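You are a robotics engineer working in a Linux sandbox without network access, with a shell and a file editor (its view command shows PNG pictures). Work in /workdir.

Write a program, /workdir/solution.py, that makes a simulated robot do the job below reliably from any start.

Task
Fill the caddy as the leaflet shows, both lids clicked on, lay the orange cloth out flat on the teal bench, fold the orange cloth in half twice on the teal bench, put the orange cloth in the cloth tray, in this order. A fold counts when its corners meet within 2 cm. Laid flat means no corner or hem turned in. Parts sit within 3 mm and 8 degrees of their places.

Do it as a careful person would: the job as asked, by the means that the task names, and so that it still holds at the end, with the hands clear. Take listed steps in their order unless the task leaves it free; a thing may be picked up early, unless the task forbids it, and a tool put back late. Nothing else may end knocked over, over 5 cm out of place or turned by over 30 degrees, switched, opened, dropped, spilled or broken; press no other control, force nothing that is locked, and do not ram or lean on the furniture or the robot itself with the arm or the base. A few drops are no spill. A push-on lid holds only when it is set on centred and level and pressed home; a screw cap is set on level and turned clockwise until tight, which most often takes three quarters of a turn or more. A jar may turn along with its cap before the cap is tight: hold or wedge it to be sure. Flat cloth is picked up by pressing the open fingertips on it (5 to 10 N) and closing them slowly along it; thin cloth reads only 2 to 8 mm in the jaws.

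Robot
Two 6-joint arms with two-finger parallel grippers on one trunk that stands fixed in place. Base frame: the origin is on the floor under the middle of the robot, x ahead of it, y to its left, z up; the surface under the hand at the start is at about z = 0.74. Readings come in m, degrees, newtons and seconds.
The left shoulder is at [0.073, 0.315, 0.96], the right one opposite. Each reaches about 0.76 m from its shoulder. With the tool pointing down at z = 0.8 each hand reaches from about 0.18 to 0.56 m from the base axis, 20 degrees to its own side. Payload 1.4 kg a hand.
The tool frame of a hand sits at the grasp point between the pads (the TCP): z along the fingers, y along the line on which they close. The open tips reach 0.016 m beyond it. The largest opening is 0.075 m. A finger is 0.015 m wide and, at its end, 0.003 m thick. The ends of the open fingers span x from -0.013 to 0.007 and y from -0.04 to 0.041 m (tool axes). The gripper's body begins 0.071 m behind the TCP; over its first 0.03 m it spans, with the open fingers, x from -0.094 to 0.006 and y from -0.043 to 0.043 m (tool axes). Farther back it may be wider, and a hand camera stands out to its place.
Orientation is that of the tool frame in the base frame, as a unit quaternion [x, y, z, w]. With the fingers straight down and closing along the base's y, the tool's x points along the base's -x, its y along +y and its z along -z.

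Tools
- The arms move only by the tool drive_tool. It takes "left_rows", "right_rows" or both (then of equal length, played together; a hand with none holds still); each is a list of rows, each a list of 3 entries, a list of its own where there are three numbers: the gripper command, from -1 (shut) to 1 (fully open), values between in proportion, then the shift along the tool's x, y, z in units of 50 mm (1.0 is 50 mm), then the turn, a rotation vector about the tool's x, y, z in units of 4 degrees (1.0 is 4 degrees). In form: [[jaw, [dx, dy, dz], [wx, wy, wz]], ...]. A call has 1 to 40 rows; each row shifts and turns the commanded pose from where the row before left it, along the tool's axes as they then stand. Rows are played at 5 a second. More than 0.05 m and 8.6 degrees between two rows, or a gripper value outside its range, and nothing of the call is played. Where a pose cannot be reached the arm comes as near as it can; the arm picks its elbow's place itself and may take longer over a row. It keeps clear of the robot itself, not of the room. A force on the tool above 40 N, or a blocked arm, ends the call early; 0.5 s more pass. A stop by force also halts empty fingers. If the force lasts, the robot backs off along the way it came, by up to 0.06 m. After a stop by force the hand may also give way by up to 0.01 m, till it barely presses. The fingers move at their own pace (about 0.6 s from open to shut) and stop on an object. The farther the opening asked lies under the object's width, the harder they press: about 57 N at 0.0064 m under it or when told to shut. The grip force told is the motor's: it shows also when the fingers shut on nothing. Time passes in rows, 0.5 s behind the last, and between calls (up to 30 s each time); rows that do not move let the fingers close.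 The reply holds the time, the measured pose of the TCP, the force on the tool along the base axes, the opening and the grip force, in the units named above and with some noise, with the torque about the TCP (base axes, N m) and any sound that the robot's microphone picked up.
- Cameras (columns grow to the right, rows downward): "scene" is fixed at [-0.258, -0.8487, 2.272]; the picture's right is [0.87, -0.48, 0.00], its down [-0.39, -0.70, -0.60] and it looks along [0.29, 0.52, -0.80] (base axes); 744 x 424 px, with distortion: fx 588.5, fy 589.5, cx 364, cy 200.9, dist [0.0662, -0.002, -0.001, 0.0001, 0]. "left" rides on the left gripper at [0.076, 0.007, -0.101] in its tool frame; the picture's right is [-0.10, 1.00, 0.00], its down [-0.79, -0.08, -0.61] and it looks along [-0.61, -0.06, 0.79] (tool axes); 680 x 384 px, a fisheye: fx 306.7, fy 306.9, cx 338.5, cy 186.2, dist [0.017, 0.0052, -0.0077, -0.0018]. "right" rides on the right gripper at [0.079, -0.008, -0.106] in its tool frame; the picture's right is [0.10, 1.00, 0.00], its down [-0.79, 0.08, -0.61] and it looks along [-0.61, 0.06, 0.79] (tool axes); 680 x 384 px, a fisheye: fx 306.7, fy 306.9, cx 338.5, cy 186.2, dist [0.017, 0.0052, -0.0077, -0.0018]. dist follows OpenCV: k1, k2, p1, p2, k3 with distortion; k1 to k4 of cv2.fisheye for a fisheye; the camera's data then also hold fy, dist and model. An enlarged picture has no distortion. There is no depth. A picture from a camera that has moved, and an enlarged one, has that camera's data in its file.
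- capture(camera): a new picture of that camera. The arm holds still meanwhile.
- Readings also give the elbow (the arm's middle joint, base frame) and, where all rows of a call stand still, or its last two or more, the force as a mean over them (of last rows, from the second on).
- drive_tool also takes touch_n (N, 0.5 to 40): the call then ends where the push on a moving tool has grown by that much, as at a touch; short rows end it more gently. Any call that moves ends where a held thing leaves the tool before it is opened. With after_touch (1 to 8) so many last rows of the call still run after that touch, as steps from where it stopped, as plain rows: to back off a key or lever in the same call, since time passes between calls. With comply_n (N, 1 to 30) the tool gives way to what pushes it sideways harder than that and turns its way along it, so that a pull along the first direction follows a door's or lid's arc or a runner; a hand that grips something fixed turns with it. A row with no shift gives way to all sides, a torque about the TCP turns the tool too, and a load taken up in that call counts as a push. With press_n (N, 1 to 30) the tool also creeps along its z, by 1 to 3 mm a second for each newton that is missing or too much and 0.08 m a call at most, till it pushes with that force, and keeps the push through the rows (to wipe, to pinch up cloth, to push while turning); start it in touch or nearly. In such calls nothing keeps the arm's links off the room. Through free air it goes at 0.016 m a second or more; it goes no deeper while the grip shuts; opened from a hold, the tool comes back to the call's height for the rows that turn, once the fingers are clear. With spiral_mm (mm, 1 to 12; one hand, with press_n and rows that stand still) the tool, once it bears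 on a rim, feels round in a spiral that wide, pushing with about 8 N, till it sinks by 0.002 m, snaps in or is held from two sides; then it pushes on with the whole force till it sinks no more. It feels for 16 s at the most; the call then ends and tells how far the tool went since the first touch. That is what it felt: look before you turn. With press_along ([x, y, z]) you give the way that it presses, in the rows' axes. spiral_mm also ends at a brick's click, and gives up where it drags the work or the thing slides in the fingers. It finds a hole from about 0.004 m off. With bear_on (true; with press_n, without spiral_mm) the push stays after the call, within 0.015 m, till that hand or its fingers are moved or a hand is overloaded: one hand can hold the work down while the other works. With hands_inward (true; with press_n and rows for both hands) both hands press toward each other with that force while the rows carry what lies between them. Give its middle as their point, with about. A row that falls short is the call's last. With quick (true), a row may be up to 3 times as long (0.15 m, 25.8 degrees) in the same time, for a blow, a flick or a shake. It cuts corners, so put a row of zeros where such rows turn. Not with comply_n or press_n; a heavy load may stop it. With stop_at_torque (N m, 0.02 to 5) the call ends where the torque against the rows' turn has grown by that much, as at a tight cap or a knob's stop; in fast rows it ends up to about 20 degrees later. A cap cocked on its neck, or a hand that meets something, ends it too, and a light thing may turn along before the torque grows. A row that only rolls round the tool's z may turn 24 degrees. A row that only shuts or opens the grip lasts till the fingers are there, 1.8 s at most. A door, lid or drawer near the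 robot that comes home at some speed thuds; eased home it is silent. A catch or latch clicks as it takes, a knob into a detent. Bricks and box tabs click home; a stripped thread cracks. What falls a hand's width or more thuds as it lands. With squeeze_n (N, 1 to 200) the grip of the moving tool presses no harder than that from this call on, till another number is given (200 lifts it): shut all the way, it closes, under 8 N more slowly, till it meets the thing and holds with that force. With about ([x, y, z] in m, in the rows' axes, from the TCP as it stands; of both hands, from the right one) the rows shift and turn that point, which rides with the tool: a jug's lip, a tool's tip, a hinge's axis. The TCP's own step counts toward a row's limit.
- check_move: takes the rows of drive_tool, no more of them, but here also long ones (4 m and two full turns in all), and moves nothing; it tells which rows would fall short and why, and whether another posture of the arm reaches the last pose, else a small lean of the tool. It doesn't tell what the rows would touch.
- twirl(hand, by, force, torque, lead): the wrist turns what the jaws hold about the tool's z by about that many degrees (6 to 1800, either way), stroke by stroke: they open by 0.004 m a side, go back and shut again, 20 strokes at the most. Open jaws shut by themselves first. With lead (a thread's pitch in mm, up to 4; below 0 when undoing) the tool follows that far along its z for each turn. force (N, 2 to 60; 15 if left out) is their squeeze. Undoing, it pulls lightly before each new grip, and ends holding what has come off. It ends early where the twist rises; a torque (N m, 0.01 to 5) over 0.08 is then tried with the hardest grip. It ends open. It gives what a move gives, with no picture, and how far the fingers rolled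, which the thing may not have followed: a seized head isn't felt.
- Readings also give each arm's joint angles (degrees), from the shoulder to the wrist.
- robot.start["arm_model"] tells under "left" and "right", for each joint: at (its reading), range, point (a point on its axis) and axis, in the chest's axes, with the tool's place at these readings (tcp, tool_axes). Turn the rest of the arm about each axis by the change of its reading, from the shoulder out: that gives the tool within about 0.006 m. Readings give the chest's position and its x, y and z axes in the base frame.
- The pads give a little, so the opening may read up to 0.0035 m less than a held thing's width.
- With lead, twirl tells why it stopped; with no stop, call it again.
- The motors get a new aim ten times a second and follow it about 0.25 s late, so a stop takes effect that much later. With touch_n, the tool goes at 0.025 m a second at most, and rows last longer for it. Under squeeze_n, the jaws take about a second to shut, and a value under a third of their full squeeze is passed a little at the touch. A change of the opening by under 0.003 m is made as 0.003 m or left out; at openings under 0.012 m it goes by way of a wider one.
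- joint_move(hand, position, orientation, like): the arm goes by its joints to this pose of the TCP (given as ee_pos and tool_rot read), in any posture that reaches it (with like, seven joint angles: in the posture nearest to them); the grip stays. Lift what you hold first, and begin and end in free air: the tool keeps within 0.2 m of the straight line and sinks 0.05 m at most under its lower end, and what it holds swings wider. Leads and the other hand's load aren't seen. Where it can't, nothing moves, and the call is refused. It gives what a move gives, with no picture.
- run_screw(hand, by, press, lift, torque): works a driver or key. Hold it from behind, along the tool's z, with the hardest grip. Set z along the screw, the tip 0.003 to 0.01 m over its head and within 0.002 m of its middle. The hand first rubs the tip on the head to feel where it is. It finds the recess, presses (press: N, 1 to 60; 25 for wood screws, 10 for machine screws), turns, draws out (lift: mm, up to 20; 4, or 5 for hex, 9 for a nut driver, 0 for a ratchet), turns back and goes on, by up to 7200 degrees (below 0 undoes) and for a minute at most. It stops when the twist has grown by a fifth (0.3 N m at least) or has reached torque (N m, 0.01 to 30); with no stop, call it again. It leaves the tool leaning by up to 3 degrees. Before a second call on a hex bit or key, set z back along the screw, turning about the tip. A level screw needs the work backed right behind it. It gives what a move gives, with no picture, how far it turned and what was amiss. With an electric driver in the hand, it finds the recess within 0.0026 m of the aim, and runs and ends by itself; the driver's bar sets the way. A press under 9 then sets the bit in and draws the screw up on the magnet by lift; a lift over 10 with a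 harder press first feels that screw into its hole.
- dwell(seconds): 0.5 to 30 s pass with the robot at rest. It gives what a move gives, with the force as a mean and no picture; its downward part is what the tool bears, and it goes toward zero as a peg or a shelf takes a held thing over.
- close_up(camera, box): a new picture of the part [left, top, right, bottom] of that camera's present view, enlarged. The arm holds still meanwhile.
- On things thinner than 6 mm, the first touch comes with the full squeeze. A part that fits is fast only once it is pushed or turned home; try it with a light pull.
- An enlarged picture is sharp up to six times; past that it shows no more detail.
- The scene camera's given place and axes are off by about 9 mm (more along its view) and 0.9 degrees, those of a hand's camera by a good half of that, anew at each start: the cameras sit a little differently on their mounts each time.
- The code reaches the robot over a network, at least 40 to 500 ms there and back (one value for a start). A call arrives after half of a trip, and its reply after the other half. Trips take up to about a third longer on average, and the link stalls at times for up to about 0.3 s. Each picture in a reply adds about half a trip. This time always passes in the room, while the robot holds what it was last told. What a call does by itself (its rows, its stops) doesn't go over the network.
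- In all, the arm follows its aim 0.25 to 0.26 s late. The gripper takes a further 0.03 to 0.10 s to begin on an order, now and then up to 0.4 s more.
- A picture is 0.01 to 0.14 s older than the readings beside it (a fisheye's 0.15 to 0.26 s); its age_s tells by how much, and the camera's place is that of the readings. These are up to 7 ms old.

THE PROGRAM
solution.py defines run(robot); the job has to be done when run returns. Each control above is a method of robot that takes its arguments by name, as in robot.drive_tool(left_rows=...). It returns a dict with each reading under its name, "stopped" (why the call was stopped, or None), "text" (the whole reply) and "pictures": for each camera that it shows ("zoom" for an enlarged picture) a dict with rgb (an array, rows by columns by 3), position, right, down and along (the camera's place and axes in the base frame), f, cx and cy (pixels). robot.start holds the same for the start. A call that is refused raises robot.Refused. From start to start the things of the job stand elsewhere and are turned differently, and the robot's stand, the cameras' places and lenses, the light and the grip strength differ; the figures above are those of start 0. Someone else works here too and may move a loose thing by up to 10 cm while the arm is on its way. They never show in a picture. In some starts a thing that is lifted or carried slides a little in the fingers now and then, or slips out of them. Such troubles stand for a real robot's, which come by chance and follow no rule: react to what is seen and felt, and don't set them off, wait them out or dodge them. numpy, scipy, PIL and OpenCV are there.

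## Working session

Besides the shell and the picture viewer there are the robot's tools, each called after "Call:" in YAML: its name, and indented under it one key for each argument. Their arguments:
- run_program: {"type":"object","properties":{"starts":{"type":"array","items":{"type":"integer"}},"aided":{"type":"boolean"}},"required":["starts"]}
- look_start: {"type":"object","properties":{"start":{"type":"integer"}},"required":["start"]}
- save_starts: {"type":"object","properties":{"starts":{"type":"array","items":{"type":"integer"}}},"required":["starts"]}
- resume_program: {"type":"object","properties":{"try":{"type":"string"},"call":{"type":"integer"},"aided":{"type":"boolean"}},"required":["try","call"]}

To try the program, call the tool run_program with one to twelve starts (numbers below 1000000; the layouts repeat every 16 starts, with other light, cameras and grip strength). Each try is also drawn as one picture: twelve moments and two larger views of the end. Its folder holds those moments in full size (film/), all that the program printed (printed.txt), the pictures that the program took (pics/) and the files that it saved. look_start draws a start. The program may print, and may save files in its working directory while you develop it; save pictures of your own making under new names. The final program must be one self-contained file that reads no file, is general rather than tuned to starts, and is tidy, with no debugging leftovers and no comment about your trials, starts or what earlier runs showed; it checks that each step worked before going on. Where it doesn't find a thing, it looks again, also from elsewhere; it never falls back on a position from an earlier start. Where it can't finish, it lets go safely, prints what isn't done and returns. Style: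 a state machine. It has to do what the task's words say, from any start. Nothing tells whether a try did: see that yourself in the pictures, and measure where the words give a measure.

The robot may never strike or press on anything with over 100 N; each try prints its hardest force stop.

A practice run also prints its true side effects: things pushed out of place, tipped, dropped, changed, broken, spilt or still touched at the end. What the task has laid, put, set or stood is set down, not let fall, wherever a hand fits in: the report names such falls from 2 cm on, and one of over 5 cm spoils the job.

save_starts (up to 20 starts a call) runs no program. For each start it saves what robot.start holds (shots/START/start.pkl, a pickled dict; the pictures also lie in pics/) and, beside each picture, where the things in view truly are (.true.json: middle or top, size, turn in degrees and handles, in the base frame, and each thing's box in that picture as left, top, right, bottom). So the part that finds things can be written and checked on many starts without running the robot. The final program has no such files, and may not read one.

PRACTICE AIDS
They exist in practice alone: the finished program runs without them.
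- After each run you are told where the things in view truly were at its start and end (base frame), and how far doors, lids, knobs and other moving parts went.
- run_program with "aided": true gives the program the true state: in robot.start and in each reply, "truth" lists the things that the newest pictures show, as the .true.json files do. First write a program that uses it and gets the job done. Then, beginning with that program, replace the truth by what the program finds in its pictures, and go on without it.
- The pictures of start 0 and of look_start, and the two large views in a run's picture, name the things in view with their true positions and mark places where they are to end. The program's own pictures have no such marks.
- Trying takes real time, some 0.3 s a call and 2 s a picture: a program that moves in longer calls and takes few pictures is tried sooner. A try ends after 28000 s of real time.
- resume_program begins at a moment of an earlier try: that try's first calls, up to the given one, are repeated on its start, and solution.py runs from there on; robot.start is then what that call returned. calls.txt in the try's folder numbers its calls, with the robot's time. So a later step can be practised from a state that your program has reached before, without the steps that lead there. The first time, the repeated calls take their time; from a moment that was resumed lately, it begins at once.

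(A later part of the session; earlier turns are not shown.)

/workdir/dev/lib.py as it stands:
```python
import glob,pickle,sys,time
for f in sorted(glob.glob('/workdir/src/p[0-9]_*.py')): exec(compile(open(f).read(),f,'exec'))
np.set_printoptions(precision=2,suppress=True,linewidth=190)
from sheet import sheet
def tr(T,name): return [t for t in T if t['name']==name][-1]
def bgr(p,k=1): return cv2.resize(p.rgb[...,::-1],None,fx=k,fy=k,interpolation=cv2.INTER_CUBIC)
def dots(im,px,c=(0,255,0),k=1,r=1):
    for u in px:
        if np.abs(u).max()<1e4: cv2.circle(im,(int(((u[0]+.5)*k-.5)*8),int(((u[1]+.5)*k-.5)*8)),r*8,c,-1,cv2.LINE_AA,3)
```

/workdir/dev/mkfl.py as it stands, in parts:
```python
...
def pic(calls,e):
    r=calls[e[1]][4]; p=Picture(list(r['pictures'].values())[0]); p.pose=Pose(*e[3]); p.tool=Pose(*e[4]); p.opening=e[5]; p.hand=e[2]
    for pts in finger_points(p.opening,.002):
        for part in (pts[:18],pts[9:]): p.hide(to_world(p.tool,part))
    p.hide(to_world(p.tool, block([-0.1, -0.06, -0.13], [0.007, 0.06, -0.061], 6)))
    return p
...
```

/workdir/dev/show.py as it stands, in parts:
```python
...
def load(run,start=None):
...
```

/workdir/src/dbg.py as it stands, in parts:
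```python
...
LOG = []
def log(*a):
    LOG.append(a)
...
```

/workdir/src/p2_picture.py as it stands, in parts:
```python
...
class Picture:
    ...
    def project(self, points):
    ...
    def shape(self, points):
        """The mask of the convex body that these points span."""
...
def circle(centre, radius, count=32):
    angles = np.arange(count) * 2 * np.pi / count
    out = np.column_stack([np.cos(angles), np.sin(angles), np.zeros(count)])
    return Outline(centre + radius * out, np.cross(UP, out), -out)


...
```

```bash
cd /workdir/src; cat p5_parts.py; sed -n 300,358p p1_arm.py
```

```text
# ------------------------------------------------------------- seeing the parts

def stands(pose):
    return pose.R[2, 2] > 0.7


class Kind:
    """A turned part: its colours, its profile of (height, radius) in mm, and how it is held and seated."""

    def __init__(self, colours, profile, hold, squeeze, on="caddy", seat=0.005):
        self.colours, self.hold, self.squeeze, self.on, self.seat = colours, hold, squeeze, on, seat
        self.heights, self.radii = np.array(profile).T / 1000
        self.height, self.radius = self.heights[-1], self.radii.max()
        self.rings = joined([circle(UP * z, r, int(r * 2400)) for z, r in zip(self.heights, self.radii)])

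    def radius_at(self, z):
        return np.interp(z, self.heights + 1e-9 * np.arange(len(self.heights)), self.radii)

    def depth(self, points):
        """How far points lie inside the part, in its own axes."""
        z = points[..., 2]
        return np.minimum(self.radius_at(z) - norm(points[..., :2]), np.minimum(z, self.height - z))

    def lying(self, middle, way):
        """The part's pose on its side, with its middle over a point and its top end that way."""
        along = towards(way)
        return Pose(on_bench(middle) + UP * self.radius - along * self.height / 2, np.column_stack([-UP, towards(way + 90), along]))

    def at_rest(self, pose):
        """The nearest pose in which the part rests on the bench."""
        if stands(pose):
            return upright(on_bench(pose.p))
        return self.lying(to_world(pose, UP * self.height / 2), heading(pose.R[:, 2]))

    def outline(self, eye):
        """The silhouette and a flat top's rim as seen from a point, in the part's own axes."""
        pieces = [self.rings]
        for z, r, rise, growth in zip(self.heights, self.radii, np.diff(self.heights), np.diff(self.radii)):
            cosine = (r + growth / rise * (eye[2] - z)) / norm(eye[:2]) if rise > 0.003 else 1
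            for out in towards(heading(eye) + np.degrees(np.arccos(cosine)) * np.array([1, -1])) if abs(cosine) < 1 else ():
                start = out * r + UP * z
                pieces.append(segment(start, start + out * growth + UP * rise, -out, 0.002, 0.001))
        outline = joined(pieces)
        rays = outline.points[:, None] + unit(eye - outline.points)[:, None] * np.linspace(-0.03, 0.03, 81)[:, None]
        on_top = (outline.points[:, 2] > self.height - 0.0015) & (self.height < 0.02)
        return Outline(*(rows[(self.depth(rays).max(1) < 0.00005) | on_top] for rows in outline))


PARTS = {
    "dispenser": Kind(("blue", "pale"), [(0, 21), (1, 22), (52, 22), (59, 15), (59, 17), (66, 17), (66, 13.4),
                                         (73.3, 13.4), (75, 11.7)], 0.036, 25),
    "steel lid": Kind(("bare",), [(0, 17), (14, 17), (15, 16)], 0.0105, 35, "dispenser", 0.069),
    "tube": Kind(("pale",), [(0, 12.3), (0.7, 13), (67, 13), (68, 12.3), (68, 10.6), (75, 10.6), (75, 8.2), (79, 7.8)],
                 0.046, 20),
    "green lid": Kind(("green",), [(0, 13.5), (14, 13.5), (15, 12.5)], 0.0105, 35, "tube", 0.073),
    "dropper": Kind(("yellow", "pale"), [(0, 14), (1, 15), (55.5, 15), (62.5, 8.5), (73, 8.5), (73, 3.3), (90, 1.5)],
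                    0.038, 20),
    "blower": Kind(("red",), [(0, 16), (1, 17), (22, 17), (32, 20.3), (42, 21), (54, 18.5), (66, 9), (66, 6.4),
                              (99, 2.2)], 0.04, 28)}
STANDING = vec(0.005, 0.005, 0.0005, 0.005, 0.005)
LYING = vec(0.002, 0.008, 0.006, 0.15, 0.06)


def fit_part(pictures, kind, pose, spread, blocked, reaches=(8, 6, 4, 3, 2, 1.5, 1.5), width=1.0):
    """Fit a part's pose to its edges in some pictures; gives it and the share of the edges that agree.

    The spread tells how far the pose may be off: three shifts and two tilts, in the part's axes. A soft part may be
    squeezed to a smaller width along its y.
    """
    information, offset, start = np.diag(spread ** -2), np.zeros(5), pose
    scale, outlines = vec(1, min((width + 0.0015) / (2 * kind.radius), 1), 1), []
    for picture in pictures:
        outline = kind.outline(to_local(pose, picture.pose.p) / scale)
        shows = ~blocked(to_world(pose, outline.points), picture.pose.p)
        outlines.append(Outline(*(rows[shows] * scale for rows in outline)))
    for reach in reaches:
        found = [picture.edges(picture.tints, placed(pose, outline), reach * picture.zoom, 2.0)
                 for picture, outline in zip(pictures, outlines)]
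        zooms = np.hstack([[picture.zoom] * len(edges.misses) for picture, edges in zip(pictures, found)])
        misses = np.hstack([edges.misses for edges in found]) / zooms
        slopes = np.vstack([np.hstack([edges.slopes @ start.R, cross(edges.points - pose.p, edges.slopes) @ start.R[:, :2]])
                            for edges in found]) / zooms[:, None]
        step = robust_step(misses, slopes, offset, information, reach / 3, 0.25 * reach)[0]
        offset += step
        pose = Pose(to_world(start, offset[:3]), start.R @ turn(vec(offset[3:], 0)))
    return pose, np.sum(np.abs(misses + slopes @ step) < 0.7) / max(sum(edges.tried for edges in found), 30)


class Parts:
    """Finds the parts and keeps track of their poses."""

    def __init__(self, hands):
        self.hands, self.poses, self.tried = hands, {}, []

    def note(self, name, pose):
        """Record where a part stands, or with None that it is not known to stand anywhere."""
        self.poses.pop(name, None)
        self.hands.posts.pop(name, None)
        if pose is not None:
            points = to_world(pose, PARTS[name].rings.points)
            foot = vec(to_world(pose, UP * PARTS[name].height / 2)[:2], points[:, 2].min())
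            self.poses[name] = pose
            self.hands.posts[name] = Post(foot, norm((points - foot)[:, :2]).max(), np.ptp(points[:, 2]))

    def look(self, arm, held):
        """A picture whose pose is refined by as much of the caddy as the parts leave to be seen."""
        picture = self.hands.look(arm)
        clear = picture.clear.copy()
        for name, pose in {**self.poses, **held}.items():
            picture.hide(to_world(pose, PARTS[name].rings.points * 1.06))
        picture.shows, picture.clear = self.hands.survey.observe(picture, "caddy"), clear
        return picture

    def fit(self, pictures, name, pose, spread=None, extra=(), **options):
        """Fit a part's pose, leaving out the edges that the caddy and the other parts hide."""
        caddy, others = self.hands.survey.pose_of("caddy"), {**self.poses, **dict(extra)}
        others.pop(name, None)
        if spread is None:
            spread = STANDING if stands(pose) else LYING

        def blocked(points, eye):
            rays = points[:, None] + unit(eye - points)[:, None] * np.arange(0, 0.13, 0.003)[:, None]
            depths = [PARTS[other].depth(to_local(at, rays)) + 0.001 for other, at in others.items()]
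            depths.append((vec(FIXTURES["caddy"].half, FIXTURES["caddy"].height + 0.001) - np.abs(to_local(caddy, rays))).min(-1))
            return np.max(depths, (0, 2)) > 0

        return fit_part(pictures, PARTS[name], pose, spread, blocked, **options)

    @staticmethod
    def _likeness(pictures, kind, z, shapes):
        """For each shape and each place, how well the pictures agree that this is the part's section at a height."""
        views = np.array([picture.read(np.dstack([
            sum(picture.colour(colour) * share for colour, share in zip(kind.colours, (1, 0.5))), picture.colour("teal"),
            picture.clear]) * picture.clear[..., None], SHELF.pixels(picture, BENCH_Z + z)) for picture in pictures])
        own, teal = views[..., 0].sum(0) / (views[..., 2].sum(0) + 0.3), views[..., 1].max(0)
        kernels = [(np.float32(depth > 0.002), np.float32(np.abs(depth + 0.0065) < 0.0035)) for depth in shapes]
        return np.array([cv2.filter2D(own - teal, -1, core / core.sum()) + cv2.filter2D(teal - 0.5 * own, -1, 0.5 * rim / rim.sum())
                         for core, rim in kernels])

    def _candidates(self, pictures, name):
        """The likeliest poses of a part on the bench, with their scores: standing, or if it is long also lying."""
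        kind = PARTS[name]
        around = on_bench((np.moveaxis(np.indices((43, 43)), 0, -1) - 21) * SHELF.cell)
        levels = [kind.height] if kind.height < 0.02 else (0.008, 0.02, 0.035, 0.05)
        standing = np.mean([self._likeness(pictures, kind, z, [kind.radius_at(z) - norm(around[..., :2])]) for z in levels], 0)
        groups = [(standing, [upright(on_bench(np.zeros(2)))])]
        if kind.height > 0.02:
            poses = [kind.lying(np.zeros(2), way) for way in range(0, 360, 15)]
            shapes = [kind.depth(to_local(pose, around + UP * kind.radius)) for pose in poses]
            groups.append((0.7 * self._likeness(pictures, kind, kind.radius, shapes), poses))
        room = np.minimum(self.hands.gaps(on_bench(SHELF.xy) + UP * 0.001, [name, "cloth"]), self.hands.maps["covered"])
        for scores, poses in groups:
            scores[:, room < 0.008] = -1
            for _ in range(3):
                which, *cell = best = np.unravel_index(scores.argmax(), scores.shape)
                if scores[best] > 0.4:
                    yield min(scores[best], 1), shifted(poses[which], vec(SHELF.place(cell), 0))
                scores[np.abs(np.arange(len(poses)) - which) < 4] -= norm(SHELF.xy - SHELF.place(cell)) < 0.025

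    def detect(self, pictures, name):
        """A part's pose on the bench, or None. A place where it has been reached for in vain ranks lower."""
        best = 0.0, None
        for score, pose in self._candidates(pictures, name):
            pose, share = self.fit(pictures, name, pose)
            doubts = sum(other == name and norm(place - pose.p) < 0.03 for other, place in self.tried)
            if share * score > 0.33 and share * score * 0.7 ** doubts > best[0]:
                best = share * score * 0.7 ** doubts, PARTS[name].at_rest(pose)
        return best[1]

    def chart(self, pictures):
        """Map how far each place is from the cloth, and from anything large that covers the bench."""
        orange, teal = (np.max([SHELF.view(picture, picture.colour(name), BENCH_Z) for picture in pictures], 0) > 0.5
                        for name in ("orange", "teal"))
        for name, patch, size in (("cloth", orange & ~teal, 5), ("covered", ~teal, 19)):
            patch = cv2.morphologyEx(np.uint8(patch), cv2.MORPH_OPEN, np.ones((size, size)))
            self.hands.maps[name] = np.minimum(cv2.distanceTransform(1 - patch, cv2.DIST_L2, 3) * SHELF.cell, 1)

    def through(self, ways, step, **options):
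        """Move at an even pace through lists of joint readings, equally many for each arm."""
        knots = {arm: np.array([arm.q, *way]) for arm, way in ways.items()}
        lengths = [np.maximum(norm(np.diff([arm.chain.forward(q).p for q in way], axis=0)),
                              0.25 * np.abs(np.diff(way, axis=0)).max(1)) for arm, way in knots.items()]
        marks = vec(0, np.cumsum(np.max(lengths, 0) + 1e-6))
        parts = self.paces(marks[-1], step) * marks[-1]
        return self.follow({arm: np.column_stack([np.interp(parts, marks, joint) for joint in way.T])
                            for arm, way in knots.items()}, **options)

    def straight(self, goals, step=0.02, **options):
        """Move the tools along straight lines, cutting past what is out of reach on the way."""
        ways = {}
        for arm, goal in goals.items():
            poses = [between(arm.pose, goal, part) for part in np.arange(1, 8) / 8]
            way = np.array([arm.q, *map(arm.solve, poses), arm.joints_for(goal)])
            known = np.flatnonzero(vec(1, arm.chain.room(way[1:]) >= 0))
            ways[arm] = np.column_stack([np.interp(range(1, 9), known, joint) for joint in way[known].T])
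        return self.through(ways, step, **options)

    def settle(self, goals, within=0.0005, tries=5, point=np.zeros(3)):
        """Creep on until a point of each tool is where the goals have it."""
        for _ in range(tries):
            paths = {}
            for arm, goal in goals.items():
                now = arm.pose
                if (norm(to_world(now, point) - to_world(goal, point)) > within
                        or norm(turn_of(goal.R @ now.R.T)) > np.radians(0.2) + within * 8):
                    paths[arm] = [arm.joints_for(goal)]
            if not paths or not self.follow(paths, share=0.95, rest=1):
                return

    def edge_in(self, arm, goal, onward, point, tries):
        """Come to a pose with each joint sliding as it will when the tool goes on from there, so that friction repeats."""
        self.regain(arm)
        q = arm.joints_for(goal)
        way = arm.solve(shifted(goal, onward)) - q
        side, joints = (way > 0).astype(int), np.arange(6)
        start = q - np.sign(way) * np.maximum(np.abs(way), RUN_UP)
        for _ in range(tries):
            lead = arm.drag[side, joints]
            back = start + arm.drag[1 - side, joints]
            knots = arm.q + arm.lag, back, back, start + lead, q + lead + 0.15 * (start - q), q + lead, q + lead
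            parts = int(4 + norm(arm.pose.p - goal.p) / 0.01), 2, 2, 6, 3, 1
            path = np.vstack([np.linspace(a, b, count + 1)[1:] for a, b, count in zip(knots, knots[1:], parts)])
            if not self.play({arm: [(arm.chain.forward(command), arm.jaw) for command in path]}):
                raise Trouble(f"a move was stopped: {self.reply['stopped'] or 'out of reach'}")
            arm.drag[side, joints] += 0.7 * (arm.lag - lead)
            miss = to_world(arm.pose, point) - to_world(goal, point)
            if norm(miss * [1, 1, 0.3]) < 0.0007:
                break

    def go_on(self, arm, shift, step):
        """Move on the way that the joints are sliding, with the same lead."""
        lead, pose = arm.lag, arm.pose
        return self.play({arm: [(arm.chain.forward(arm.solve(shifted(pose, shift * part)) + lead), arm.jaw)
                                for part in self.paces(norm(shift), step)]})
```

```bash
cd /workdir/runs; for s in 149 150 151 153 147; do echo "=== $s"; awk '/fold_once/{p=1} p' 107_start$s/say.txt | grep -E "flaps|see |TROU|shut|drop|far|top " | cut -c1-250 | sed 's/, /,/g' | awk '/ top [0-9]+ l/{last=$0; if(!n++)print; next} {if(last){print last; last=""; n=0} print}'; done
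```

```text
=== 149
  flaps l 465 w2.5 [[-137,19,3],[136,12,1]]
  flaps r 466 w2.2 [[-131,-7,12],[140,-13,3]]
  drop 468 l -90/0/-0 w2.2 [337,152,749]
  far 476 held [68,119,31] 61/17/-36 cam [144,138,429] [[137,158,3],[188,71,14],[201,85,1],[136,151,3]]
  far 481 held [31,141,25] 82/4/-35 cam [145,137,429] [[137,158,1],[164,124,14],[171,138,1],[133,159,1]]
  far 485 held [9,138,24] 82/4/-35 cam [145,137,430] [[137,158,1],[144,139,16],[149,153,4],[133,159,1]]
  drop 486 r 82/0/-35 w2.0 [337,144,764]
see packet 497 A0.26 U0.752 at [399,87] len [155,155,157,153] blunt [2,2,4,-2] T open 0.26 top 16 MAX 19 xy 15 [[2,2,1],[-3,-10,16],[1,6,7],[-1,3,1]]
checkpoint 497 draw_top t=0
  top 510 l -36/1 tip [-28,-45,3] hem 6.0 [[4,1,1],[-5,-10,18],[2,4,9],[0,2,1]]
  top 520 l -35/2 tip [-32,-28,3] hem 15.5 [[4,1,1],[-9,7,18],[-1,13,7],[0,2,1]]
see packet 528 A0.26 U0.753 at [398,99] len [153,155,154,156] blunt [1,1,-2,0] T open 0.26 top 16 MAX 18 xy 14 [[4,-6,1],[-7,3,13],[0,7,2],[1,-5,1]]
  shut w4.7 0/-1/14
TROUBLE take_packet 541 Trouble('not all layers are in the fingers') take_packet 
see packet 551 A0.25 U0.763 at [401,112] len [149,149,145,161] blunt [3,-1,-4,3] T open 0.25 top 19 MAX 18 xy 14 [[5,-6,1],[-7,1,13],[0,9,1],[2,-4,1]]
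checkpoint 551 draw_top t=0
  top 563 l -36/1 tip [-28,-45,3] hem 6.0 [[2,-12,1],[-13,-6,18],[-4,2,9],[-1,-10,1]]
  top 569 l -36/1 tip [-29,-34,3] hem 14.5 [[2,-12,1],[-15,6,16],[-6,10,6],[-1,-6,1]]
see packet 577 A0.25 U0.755 at [400,117] len [148,150,156,160] blunt [0,-2,-4,4] T open 0.26 top 17 MAX 27 xy 25 [[7,-12,1],[-10,8,11],[-1,10,1],[4,-6,1]]
  shut w5.0 1/3/13
TROUBLE take_packet 590 Trouble('not all layers are in the fingers') take_packet 
see packet 600 A0.24 U0.774 at [402,132] len [136,149,144,162] blunt [1,-4,-5,7] T open 0.24 top 19 MAX 28 xy 26 [[7,-12,2],[-11,8,12],[-1,10,1],[4,-6,1]]
checkpoint 600 draw_top t=0
  top 613 l -36/1 tip [-28,-44,3] hem 4.0 [[3,-24,2],[-17,-2,15],[-7,0,7],[-1,-16,1]]
  top 617 l -36/1 tip [-29,-36,3] hem 11.0 [[3,-24,1],[-19,8,11],[-7,0,7],[-1,-16,1]]
see packet 625 A0.24 U0.768 at [402,136] len [132,150,157,161] blunt [1,-4,-3,12] T open 0.24 top 19 MAX 37 xy 36 [[9,-15,2],[-14,13,10],[-1,9,1],[5,-7,1]]
  shut w4.0 2/11/14
TROUBLE take_packet 637 Trouble('not all layers are in the fingers') take_packet 
see packet 647 A0.22 U0.789 at [404,144] len [137,156,120,159] blunt [5,1,-4,8] T open 0.23 top 25 MAX 36 xy 36 [[9,-15,2],[-14,13,9],[-1,9,1],[5,-7,1]]
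checkpoint 647 draw_top t=0
  top 659 l -36/1 tip [-21,-48,3] hem 0.8 [[9,-30,1],[-14,-2,11],[-1,-5,3],[5,-22,1]]
  top 663 l -36/1 tip [-22,-42,3] hem 7.5 [[9,-30,1],[-17,5,10],[-2,-4,3],[5,-22,1]]
see packet 671 A0.23 U0.782 at [404,146] len [135,159,132,156] blunt [2,0,0,9] T open 0.24 top 25 MAX 44 xy 44 [[10,-17,2],[-17,18,8],[0,8,1],[6,-9,1]]
  shut w4.0 16/15/13
  drop 684 r 0/1/10 w3.7 [447,-364,758]
see tray 691 A0.26 U0.753 at [435,-313] len [157,152,147,161] blunt [-1,4,-4,2] T open 0.26 top 20 MAX 21 xy 15 [[6,-1,5],[-9,-1,20],[0,2,11],[3,0,5]]
=== 150
  flaps l 505 w1.8 [[-140,19,1],[135,8,5]]
  flaps r 506 w1.8 [[-133,-9,1],[137,-21,9]]
  drop 508 l -90/0/0 w1.8 [336,145,750]
  far 516 held [67,120,28] 61/13/-35 cam [140,131,419] [[134,161,1],[184,68,3],[201,87,1],[129,154,7]]
  far 521 held [28,136,18] 82/3/-35 cam [140,130,419] [[134,161,1],[156,116,3],[168,135,1],[127,157,7]]
  far 526 held [6,137,22] 82/-0/-35 cam [140,129,419] [[134,160,1],[131,142,5],[139,162,2],[129,158,2]]
  drop 529 r 82/0/-35 w1.8 [341,138,764]
see packet 540 A0.26 U0.746 at [397,83] len [156,154,154,163] blunt [2,4,0,4] T open 0.25 top 18 MAX 21 xy 21 [[2,6,1],[-4,-15,6],[4,6,3],[-3,4,2]]
checkpoint 540 draw_top t=0
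  top 551 l -37/0 tip [-31,-46,1] hem 3.8 [[-3,2,1],[-11,-16,5],[-2,3,7],[-10,0,2]]
  top 561 l -37/1 tip [-32,-34,1] hem 9.0 [[-4,3,1],[-14,-7,6],[-2,7,8],[-10,1,2]]
see packet 569 A0.26 U0.751 at [396,91] len [154,154,152,161] blunt [6,4,-3,3] T open 0.26 top 17 MAX 18 xy 17 [[4,1,1],[-7,-7,6],[5,7,2],[-2,0,2]]
  shut w8.5 1/-0/14
  drop 583 r -0/0/10 w7.5 [444,-368,756]
see tray 590 A0.26 U0.748 at [437,-310] len [156,151,152,164] blunt [4,1,-2,6] T open 0.26 top 20 MAX 23 xy 23 [[3,5,5],[-1,-16,10],[1,7,8],[-3,3,6]]
=== 151
  flaps l 414 w2.0 [[-139,19,1],[136,17,1]]
  flaps r 415 w2.0 [[-137,-16,2],[140,-17,1]]
  drop 417 l -90/-0/0 w2.0 [336,254,752]
  far 426 held [64,116,19] 68/31/-35 cam [142,126,359] [[135,155,7],[189,64,2],[192,93,4],[136,153,6]]
  far 431 held [29,139,22] 88/24/-35 cam [143,126,359] [[135,156,2],[164,128,3],[157,149,4],[136,154,2]]
  far 436 held [20,131,23] 82/24/-35 cam [143,126,360] [[136,156,2],[155,133,3],[147,154,5],[137,154,2]]
  drop 438 r 82/24/-35 w2.0 [346,237,765]
see packet 449 A0.26 U0.745 at [396,190] len [146,160,159,166] blunt [1,6,0,7] T open 0.27 top 30 MAX 26 xy 26 [[-5,7,2],[9,-16,5],[-1,5,8],[-4,5,3]]
checkpoint 449 draw_top t=0
  top 458 l -36/-0 tip [-33,-39,3] hem 4.5 [[-11,3,1],[2,-14,5],[-7,2,7],[-10,1,1]]
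  top 466 l -37/0 tip [-33,-32,2] hem 9.5 [[-11,3,1],[1,-12,10],[-8,7,6],[-10,1,1]]
see packet 474 A0.27 U0.741 at [396,194] len [145,157,166,168] blunt [2,4,1,11] T open 0.28 top 27 MAX 19 xy 19 [[-4,2,1],[9,-10,8],[-1,7,5],[-3,0,1]]
  shut w3.5 -8/20/13
TROUBLE take_packet 487 Trouble('not all layers are in the fingers') take_packet 
see packet 497 A0.25 U0.756 at [399,201] len [137,156,150,172] blunt [3,-1,-5,10] T open 0.26 top 27 MAX 20 xy 19 [[-4,4,1],[9,-12,7],[0,6,7],[-3,3,1]]
checkpoint 497 draw_top t=0
  top 505 l -36/-0 tip [-33,-43,4] hem 3.0 [[-14,-3,1],[-1,-17,9],[-10,-1,7],[-13,-4,1]]
  top 515 l -36/0 tip [-32,-34,3] hem 9.5 [[-14,-3,1],[-3,-13,9],[-12,5,5],[-13,-4,1]]
see packet 523 A0.26 U0.752 at [398,204] len [142,156,154,169] blunt [7,-2,-2,7] T open 0.26 top 24 MAX 16 xy 15 [[-3,-1,1],[8,-6,8],[-1,8,5],[-2,-2,1]]
  shut w2.7 -5/28/12
TROUBLE take_packet 536 Trouble('not all layers are in the fingers') take_packet 
see packet 546 A0.24 U0.774 at [401,223] len [119,166,146,165] blunt [6,-4,6,5] T open 0.24 top 34 MAX 18 xy 18 [[-2,1,1],[5,-9,10],[-2,8,8],[-1,0,1]]
checkpoint 546 draw_top t=0
  top 557 l -37/0 tip [-20,-51,3] hem 0.5 [[-3,-8,1],[2,-16,11],[-3,0,8],[-3,-7,1]]
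  top 567 l -37/1 tip [-24,-38,3] hem 5.3 [[-3,-8,1],[-1,-6,8],[-6,4,7],[-4,-6,1]]
see packet 575 A0.24 U0.772 at [399,224] len [123,163,149,162] blunt [7,-4,7,1] T open 0.24 top 28 MAX 14 xy 12 [[1,-5,1],[3,-1,10],[-3,8,7],[0,-3,1]]
  shut w2.7 -2/37/14
TROUBLE take_packet 586 Trouble('not all layers are in the fingers') take_packet 
see packet 596 A0.24 U0.774 at [400,241] len [129,149,148,164] blunt [8,-2,-5,4] T open 0.24 top 29 MAX 32 xy 32 [[7,-16,1],[2,2,8],[-7,13,6],[-3,2,1]]
checkpoint 596 draw_top t=0
  top 607 l -36/1 tip [-18,-48,2] hem 3.8 [[7,-27,1],[0,-8,9],[-7,1,6],[-2,-10,1]]
  top 615 l -36/1 tip [-22,-35,2] hem 9.8 [[7,-27,0],[-4,5,6],[-8,6,4],[-3,-5,1]]
see packet 623 A0.25 U0.765 at [400,244] len [135,146,156,167] blunt [12,-5,-1,6] T open 0.25 top 31 MAX 37 xy 37 [[9,-22,1],[-1,8,6],[-7,12,5],[-2,1,1]]
  shut w7.4 10/40/12
  drop 637 r -0/-1/9 w7.0 [440,-262,754]
see tray 644 A0.25 U0.759 at [424,-206] len [141,154,162,151] blunt [0,-3,3,0] T open 0.26 top 34 MAX 25 xy 24 [[6,-1,7],[2,-16,11],[-5,8,15],[-2,8,5]]
=== 153
  flaps l 369 w1.8 [[-120,0,13],[136,21,1]]
  flaps r 370 w2.2 [[-138,-19,1],[140,-12,1]]
  drop 372 l -90/1/1 w1.8 [339,247,752]
  far 381 held [66,118,19] 68/31/-35 cam [143,128,366] [[117,143,0],[196,79,3],[196,80,2],[132,153,3]]
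  far 386 held [29,136,14] 89/23/-35 cam [143,127,366] [[117,143,0],[165,135,1],[164,138,1],[132,154,4]]
  far 391 held [8,133,26] 82/25/-35 cam [144,127,366] [[117,143,0],[142,149,10],[140,153,12],[132,155,3]]
  drop 394 r 82/24/-35 w2.2 [337,235,763]
see packet 405 A0.25 U0.760 at [396,185] len [150,155,150,156] blunt [1,5,-4,3] T open 0.25 top 18 MAX 24 xy 19 [[-11,-10,0],[4,2,14],[2,6,14],[4,3,3]]
checkpoint 405 draw_top t=0
  top 415 l -37/-1 tip [-31,-44,3] hem 4.2 [[-18,-14,0],[-5,1,9],[-6,3,10],[-2,0,1]]
  top 423 l -37/0 tip [-31,-37,3] hem 10.0 [[-18,-14,0],[-6,6,8],[-7,7,8],[-2,0,1]]
see packet 431 A0.26 U0.754 at [396,190] len [149,155,154,157] blunt [2,3,-1,3] T open 0.25 top 16 MAX 25 xy 24 [[-10,-14,0],[2,7,6],[1,8,6],[6,-1,1]]
  shut w8.5 -1/18/11
  drop 445 r -0/0/10 w8.0 [440,-266,756]
see tray 452 A0.26 U0.748 at [424,-203] len [148,152,159,165] blunt [1,-1,-3,7] T open 0.26 top 23 MAX 24 xy 23 [[-2,0,5],[11,-10,6],[-6,6,13],[-1,3,7]]
=== 147
  flaps l 604 w2.3 [[-122,-4,1],[135,24,10]]
  flaps r 605 w2.3 [[-133,-22,7],[141,-11,10]]
  drop 607 l -89/-0/0 w2.3 [336,149,751]
  far 615 held [61,120,25] 61/17/-35 cam [139,137,426] [[120,141,10],[185,79,14],[192,71,1],[133,157,19]]
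  far 620 held [27,135,18] 83/3/-35 cam [139,137,427] [[119,141,10],[158,122,19],[166,123,1],[133,157,18]]
  far 625 held [6,146,23] 82/4/-34 cam [139,136,427] [[122,144,8],[134,143,25],[144,146,6],[130,163,11]]
  drop 629 r 82/4/-35 w2.3 [331,155,762]
see packet 640 A0.25 U0.757 at [394,96] len [150,158,146,161] blunt [3,2,-4,5] T open 0.26 top 26 MAX 27 xy 21 [[-2,-15,8],[-7,5,26],[3,6,10],[6,4,10]]
checkpoint 640 draw_top t=0
  top 653 l -37/2 tip [-26,-46,3] hem 5.0 [[-11,-22,2],[-19,-4,24],[-8,2,8],[-4,-1,8]]
  top 657 l -37/2 tip [-28,-38,3] hem 13.0 [[-11,-22,1],[-21,7,20],[-10,10,1],[-3,-1,2]]
see packet 665 A0.26 U0.745 at [393,101] len [150,156,157,165] blunt [3,0,-1,11] T open 0.27 top 19 MAX 36 xy 33 [[-1,-21,5],[-9,12,17],[1,10,2],[8,0,7]]
  shut w2.7 -0/-1/13
TROUBLE take_packet 678 Trouble('not all layers are in the fingers') take_packet 
see packet 688 A0.22 U0.785 at [398,107] len [122,152,144,161] blunt [2,-4,-3,12] T open 0.23 top 27 MAX 31 xy 31 [[-3,-18,6],[-1,2,21],[-2,13,6],[6,3,8]]
checkpoint 688 draw_top t=0
  top 700 l -37/1 tip [-29,-45,3] hem 2.8 [[-15,-33,1],[-14,-14,19],[-16,0,5],[-6,-11,2]]
  top 706 l -37/1 tip [-30,-37,3] hem 7.3 [[-15,-32,1],[-16,-8,19],[-18,3,4],[-6,-10,2]]
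see packet 714 A0.24 U0.774 at [396,109] len [128,148,148,167] blunt [1,-4,-4,15] T open 0.24 top 24 MAX 35 xy 35 [[-2,-21,5],[-3,9,18],[-3,14,1],[9,-1,5]]
  shut w10.6 -2/-2/11
  drop 729 r -0/-1/10 w10.3 [431,-364,752]
see tray 736 A0.26 U0.747 at [431,-296] len [146,156,164,158] blunt [-3,0,-1,11] T open 0.27 top 25 MAX 30 xy 28 [[-7,-10,10],[4,-12,25],[-4,15,13],[6,7,12]]
```

```bash
cd /workdir/dev; cat fv3.py; cat flv.py; cat ../src/p2_picture.py | sed -n 1,194p
```

```text
from mkfl import *
import subprocess,re
if len(sys.argv)>2:
    for a in sys.argv[1:]: subprocess.run(['python3','fv3.py',a])
    ims=[cv2.imread('/tmp/f_%s.png'%a) for a in sys.argv[1:]]; w=max(i.shape[1] for i in ims)
    cv2.imwrite('/workdir/v/a.png',np.vstack([np.pad(i,((0,0),(0,w-i.shape[1]),(0,0))) for i in ims])); sys.exit()
run,s=sys.argv[1].split(':'); LOG=pickle.load(open(f'/workdir/runs/{run}_start{s}/log.pkl','rb')); calls={e[1]:e for e in LOG if e[0]=='call'}; looks={e[1]:e for e in LOG if e[0]=='look'}
ns=[int(e[1].split()[1]) for e in LOG if e[0]=='say' and e[1].startswith('  far')]; ns=[n for n in ns if n<ns[0]+20]
sp=[int(e[1].split()[2]) for e in LOG if e[0]=='say' and e[1].startswith('see packet')][0]
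ns=[ns[0],ns[-1]]+[n for n in looks if sp-2<n<=sp]
T=lambda n:np.array([t for t in calls[n][4]['truth'] if t['name']=='orange cloth'][0]['own_corners'])
c=T(ns[-1]).mean(0)[:2]; pl=Plan(c-[.19,.2],c+[.09,.06],.0009); row=[]
for n in ns:
    p=pic(calls,looks[n]); im=np.uint8(np.clip(p.read(p.rgb,pl.pixels(p,.746))*1.5,0,255))[...,::-1].copy()[:310,:288]
    for k in T(n): u=pl.index(p.on_plane(p.project(k),.746)); cv2.circle(im,(int(u[1]),int(u[0])),2,(0,0,0),1)
    im=im[::-1,::-1].copy(); cv2.putText(im,f'{sys.argv[1]}:{n}',(3,12),0,.42,(0,255,255),1); row.append(im)
cv2.imwrite('/tmp/f_%s.png'%sys.argv[1],np.hstack(row))
from mkfl import *
import subprocess
if len(sys.argv)>2:
    for a in sys.argv[1:]: subprocess.run(['python3','flv.py',a])
    ims=[cv2.imread('/tmp/g_%s.png'%a) for a in sys.argv[1:]]; w=max(i.shape[1] for i in ims)
    cv2.imwrite('/workdir/v/a.png',np.vstack([np.pad(i,((0,0),(0,w-i.shape[1]),(0,0))) for i in ims])); sys.exit()
run,s,n=sys.argv[1].split(':'); n=int(n); LOG=pickle.load(open(f'/workdir/runs/{run}_start{s}/log.pkl','rb')); calls={e[1]:e for e in LOG if e[0]=='call'}; looks={e[1]:e for e in LOG if e[0]=='look'}
p=pic(calls,looks[n]); tip=on_bench(stance_of(p.tool).tip); outward=90 if p.hand=='left' else -90
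raw=p.rgb if p.rgb.dtype==np.uint8 else np.uint8(np.clip(p.rgb,0,255))
row=[cv2.resize(raw[...,::-1],(425,240))]
T=np.array([t for t in calls[n][4]['truth'] if t['name']=='orange cloth'][0]['own_corners'])
for side in (-90,90):
    near=tip+towards(outward+side)*.138+towards(outward)*.014; pl=Plan(near[:2]-.06,near[:2]+.06,.001)
    im=np.uint8(np.clip(p.read(p.rgb,pl.pixels(p,.742))*1.3,0,255))[...,::-1].copy()
    try:
        o=on_bench(Cloth._outline(pl,[p])); f=farthest(o,outward+side/2); d=(f-tip)@towards(outward+side)
        for k in o: u=pl.index(k); im[min(int(u[0]),im.shape[0]-1),min(int(u[1]),im.shape[1]-1)]=(255,255,255)
    except Trouble: d=0
    im=cv2.resize(im[::-1,::-1],(240,240)); cv2.putText(im,'%s %d'%(sys.argv[1],d*1e3),(3,12),0,.45,(0,255,255),1); row.append(im)
cv2.imwrite('/tmp/g_%s.png'%sys.argv[1],np.hstack(row))


# ------------------------------------------------------------------ pictures

HUES = {"red": (-12, 14), "orange": (17, 39), "tan": (17, 39), "yellow": (42, 68), "green": (100, 150),
        "teal": (155, 194), "blue": (200, 235)}
Outline = namedtuple("Outline", "points tangents inward")
Edges = namedtuple("Edges", "points misses slopes tried")


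class Picture:
    """A picture with its lens and the pose of its camera."""

    def __init__(self, data):
        self.rgb = data["rgb"]
        self.pose = Pose(np.array(data["position"], float),
                         squared_up(np.array([data["right"], data["down"], data["along"]]).T))
        self.focal = np.array([data["f"], data.get("fy", data["f"])])
        self.centre = np.array([data["cx"], data["cy"]])
        self.fisheye = data.get("model") == "fisheye"
        self.dist = np.array(data.get("dist", np.zeros(4)), float)
        self.size = np.array(self.rgb.shape[1::-1])
        self.zoom = self.focal[0] / 307
        smooth = cv2.GaussianBlur(self.rgb.astype(np.float32) / 255, (0, 0), 0.7)
        self.hue, self.saturation, self.value = cv2.split(cv2.cvtColor(smooth, cv2.COLOR_RGB2HSV))
        light = (self.rgb.astype(np.float32) / 255) ** 2.2
        self.light = cv2.GaussianBlur(light, (0, 0), 0.7) * (100 / np.percentile(light[::4, ::4, 1], 70))
        self.tints = self.light @ np.float32([[1.5, 0, 0], [-0.35, -1, 0.4], [0, 1, 0]])
        self.clear = np.zeros(self.rgb.shape[:2], np.uint8)
        self.clear[2:-2, 2:-2] = 1
        if self.fisheye:
            rows, columns = np.indices(self.clear.shape)
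            self.clear[np.hypot(columns - self.centre[0], rows - self.centre[1]) > 1.06 * self.focal[0]] = 0

    def _bend(self, square):
        k = self.dist
        square = np.minimum(square, 2.1)
        return 1 + square * (k[0] + square * (k[1] + square * (k[2] + square * k[3])))

    def project(self, points):
        local = to_local(self.pose, points)
        flat, depth = local[..., :2], local[..., 2:]
        if self.fisheye:
            off = norm(flat)[..., None] + 1e-12
            angle = np.arctan2(off, depth)
            return flat / off * angle * self._bend(angle ** 2) * self.focal + self.centre
        return flat / np.maximum(depth, 1e-3) * self.focal + self.centre

    def rays(self, pixels):
        flat = (np.asarray(pixels, float) - self.centre) / self.focal
        if not self.fisheye:
            return unit(np.concatenate([flat, np.ones_like(flat[..., :1])], -1)) @ self.pose.R.T
        angle = off = norm(flat)[..., None] + 1e-12
        for _ in range(5):
            angle = off / self._bend(angle ** 2)
        return np.concatenate([flat / off * np.sin(angle), np.cos(angle)], -1) @ self.pose.R.T

    def on_plane(self, pixels, z):
        rays = self.rays(pixels)
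        return self.pose.p + rays * (z - self.pose.p[2]) / np.minimum(rays[..., 2:], -1e-3)

    def colour(self, name):
        """The mask of one colour."""
        if name == "dark":
            return (self.value < 0.42) & (self.saturation < 0.33)
        if name == "pale":
            return (self.value > 0.3) & (self.saturation < 0.29)
        if name == "bare":
            return self.saturation < 0.33
        low, high = HUES[name]
        floor = {"teal": 0.28, "orange": 0.55, "yellow": 0.5, "red": 0.45}.get(name, 0.38)
        return ((self.hue - low) % 360 < high - low) & (self.saturation > floor) & (self.value > 0.12)

    def mix(self, *weights):
        """A weighted sum of the channels, in linear light scaled to the picture's middle brightness."""
        return self.light @ np.float32(weights)

    @staticmethod
    def read(image, pixels, outside=0.0):
        """An image's values at an array of pixels."""
        pixels = np.asarray(pixels, np.float32)
        grid = pixels if pixels.ndim == 3 else pixels.reshape(-1, 1, 2)
        values = cv2.remap(image.astype(np.float32), grid, None, cv2.INTER_LINEAR,
                           borderMode=cv2.BORDER_CONSTANT, borderValue=[outside] * 3)
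        return values.reshape(pixels.shape[:-1] + image.shape[2:])

    def shape(self, points):
        """The mask of the convex body that these points span."""
        mask = np.zeros_like(self.clear)
        points = points[to_local(self.pose, points)[:, 2] > (-0.02 if self.fisheye else 0.005)]
        if len(points) > 2:
            pixels = np.rint(self.project(points).clip(-20000, 20000)).astype(np.int32)
            cv2.fillConvexPoly(mask, cv2.convexHull(pixels), 1)
        return mask

    def hide(self, points):
        self.clear[self.shape(points) > 0] = 0

    def edges(self, image, outline, reach, floor):
        """Find where an image rises on the way out across an outline; any change counts in a colour image."""
        points, tangents, inward = outline
        at = self.project(points)
        along = unit(self.project(points + tangents * 1e-4) - at)
        out = along[:, ::-1] * [1, -1]
        out *= -np.sign(((self.project(points + inward * 1e-4) - at) * out).sum(1))[:, None]
        seen = np.all([self.read(self.clear, at + out * side) > 0.99 for side in (-2, 2)], 0) if len(at) else []
        if not np.any(seen):
            return Edges(np.zeros((0, 3)), np.zeros(0), np.zeros((0, 3)), 0)
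        points, at, along, out = points[seen], at[seen], along[seen], out[seen]
        steps = np.arange(-reach - 3, reach + 3.01, 0.5)
        lines = at[:, None] + out[:, None] * steps[:, None]
        profile = sum(self.read(image, lines + along[:, None] * side) for side in (-1.5, 0, 1.5)) / 3
        rise = gaussian_filter1d(profile, 1.4, axis=1, order=1) * 2
        rise = (norm(rise) if rise.ndim == 3 else rise) * (self.read(self.clear, lines) > 0.99)
        peaks = (rise >= np.roll(rise, 1, 1)) & (rise >= np.roll(rise, -1, 1)) & (np.abs(steps) <= reach)
        best = (rise * peaks * np.exp(-0.5 * (steps / reach) ** 2)).argmax(1).clip(1, len(steps) - 2)
        rows = np.arange(len(at))
        before, peak, after = (rise[rows, best + k] for k in (-1, 0, 1))
        found = peaks[rows, best] & (peak > floor) & (before != 0) & (after != 0)
        offset = steps[best] + 0.25 * (before - after) / np.minimum(before - 2 * peak + after, -1e-9)
        slopes = np.stack([((self.project(points + axis * 1e-5) - at) * out).sum(1) for axis in np.eye(3)], 1) / 1e-5
        return Edges(points[found], -offset[found], slopes[found], len(at))


def joined(outlines):
    return Outline(*map(np.vstack, zip(*outlines)))


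def placed(pose, outline):
    return Outline(to_world(pose, outline.points), outline.tangents @ pose.R.T, outline.inward @ pose.R.T)


def segment(a, b, inward, spacing, spare=0.002):
    length = norm(b - a)
    parts = np.linspace(spare, length - spare, max(int(length / spacing), 2))[:, None] / length
    return Outline(a + (b - a) * parts, np.tile(unit(b - a), (len(parts), 1)), np.tile(inward, (len(parts), 1)))


def circle(centre, radius, count=32):
    angles = np.arange(count) * 2 * np.pi / count
    out = np.column_stack([np.cos(angles), np.sin(angles), np.zeros(count)])
    return Outline(centre + radius * out, np.cross(UP, out), -out)


def block(low, high, count=2):
    """A lattice of points that fills a box."""
    return np.array(list(itertools.product(*np.linspace(low, high, count).T)))


def finger_points(opening, margin=0.0):
    """Points on each of the two fingers, in tool axes: slices of nine from the tip to the root."""
    slices = ((TIP + margin, -0.007, 0.003), (-0.012, -0.026, 0.008), (-0.03, -0.039, 0.015), (-0.05, -0.06, 0.024),
              (-0.071, -0.094, 0.026))
    points = np.vstack([np.unique(block([back - margin, -margin, z], [0.006 + margin, thick + margin, z], 3), axis=0)
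                        for z, back, thick in slices]) + [0, opening / 2, 0]
    return points, points * [1, -1, 1]


def hand_points(opening):
    """Points on the fingers, and points on the gripper's body and camera, in tool axes."""
    fingers = np.vstack([np.vstack([points, (points[:-9] + points[9:]) / 2]) for points in finger_points(opening)])
    body = block([-0.094, -0.055, -0.13], [0.006, 0.055, -0.071], 5)
    shell = (np.abs(body - body.mean(0)) > np.ptp(body, axis=0) * 0.49).any(1)
    return fingers, np.vstack([body[shell], block([0.05, -0.025, -0.135], [0.098, 0.025, -0.097], 3)])


def robust_step(misses, slopes, offset, information, scale, noise):
    """The change of parameters that best cancels the misses, given a prior; and the information after it."""
    step = np.zeros(len(offset))
    for widen in (4, 2, 1, 1, 1):
        weights = 1 / (1 + ((misses + slopes @ step) / (scale * widen)) ** 2) ** 2 / noise ** 2
        total = slopes.T @ (weights[:, None] * slopes) + information
        step = -np.linalg.solve(total, slopes.T @ (weights * misses) + information @ offset)
    return step, total


class Plan:
    """A grid over the bench, on which pictures are seen from above."""

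    def __init__(self, low, high, cell):
        self.low, self.cell = np.array(low), cell
        self.xy = np.stack(np.meshgrid(*(np.arange(a, b, cell) for a, b in zip(low, high)), indexing="ij"), -1)

    def pixels(self, picture, z):
        return picture.project(np.dstack([self.xy, np.full(self.xy.shape[:2], z)]))

    def view(self, picture, image, z):
        return picture.read(image * picture.clear, self.pixels(picture, z))

    def index(self, points):
        return (np.asarray(points)[..., :2] - self.low) / self.cell

    def place(self, index):
        return self.low + np.asarray(index) * self.cell
```

```bash
cd /workdir/dev; cat > tv.py <<'E'
from mkfl import *
import subprocess,re
if len(sys.argv)>2:
    for a in sys.argv[1:]: subprocess.run(['python3','tv.py',a])
    ims=[cv2.imread('/tmp/t_%s.png'%a) for a in sys.argv[1:]]; w=max(i.shape[1] for i in ims)
    cv2.imwrite('/workdir/v/a.png',np.vstack([np.pad(i,((0,0),(0,w-i.shape[1]),(0,0))) for i in ims])); sys.exit()
run,s=sys.argv[1].split(':'); LOG=pickle.load(open(f'/workdir/runs/{run}_start{s}/log.pkl','rb')); calls={e[1]:e for e in LOG if e[0]=='call'}; looks={e[1]:e for e in LOG if e[0]=='look'}
ns=[int(e[1].split()[1]) for e in LOG if e[0]=='say' and e[1].startswith('  top')]; ns=[n for n in ns if n<ns[0]+14]
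sp=[int(e[1].split()[2]) for e in LOG if e[0]=='say' and e[1].startswith('see tray')]
ns=[ns[0],ns[-1]]+([max(n for n in looks if n<=sp[0])] if sp else [])
T=lambda n:np.array([t for t in calls[n][4]['truth'] if t['name']=='orange cloth'][0]['own_corners'])
row=[]
for n in ns:
    p=pic(calls,looks[n]); u=p.project(T(n).mean(0)); h=55 if n<ns[0]+14 else 45
    x0,y0=int(u[0]-h*1.4),int(u[1]-h); raw=np.pad(p.rgb,((100,100),(100,100),(0,0)))[y0+100:y0+100+2*h,x0+100:x0+100+int(2.8*h)][...,::-1]
    k=300/(2*h); im=cv2.resize(np.uint8(np.clip(raw*1.25,0,255)),(420,300),interpolation=cv2.INTER_CUBIC)
    for j,c in enumerate(T(n)): v=(p.project(c)-[x0,y0]+.5)*k; cv2.circle(im,(int(v[0]),int(v[1])),1,(0,0,0),1)
    cv2.putText(im,f'{sys.argv[1]}:{n}',(3,12),0,.42,(0,255,255),1); row.append(im)
cv2.imwrite('/tmp/t_%s.png'%sys.argv[1],np.hstack(row))
E
python3 tv.py 107:149 107:150 107:151 107:158
```

```text
(no output)
```

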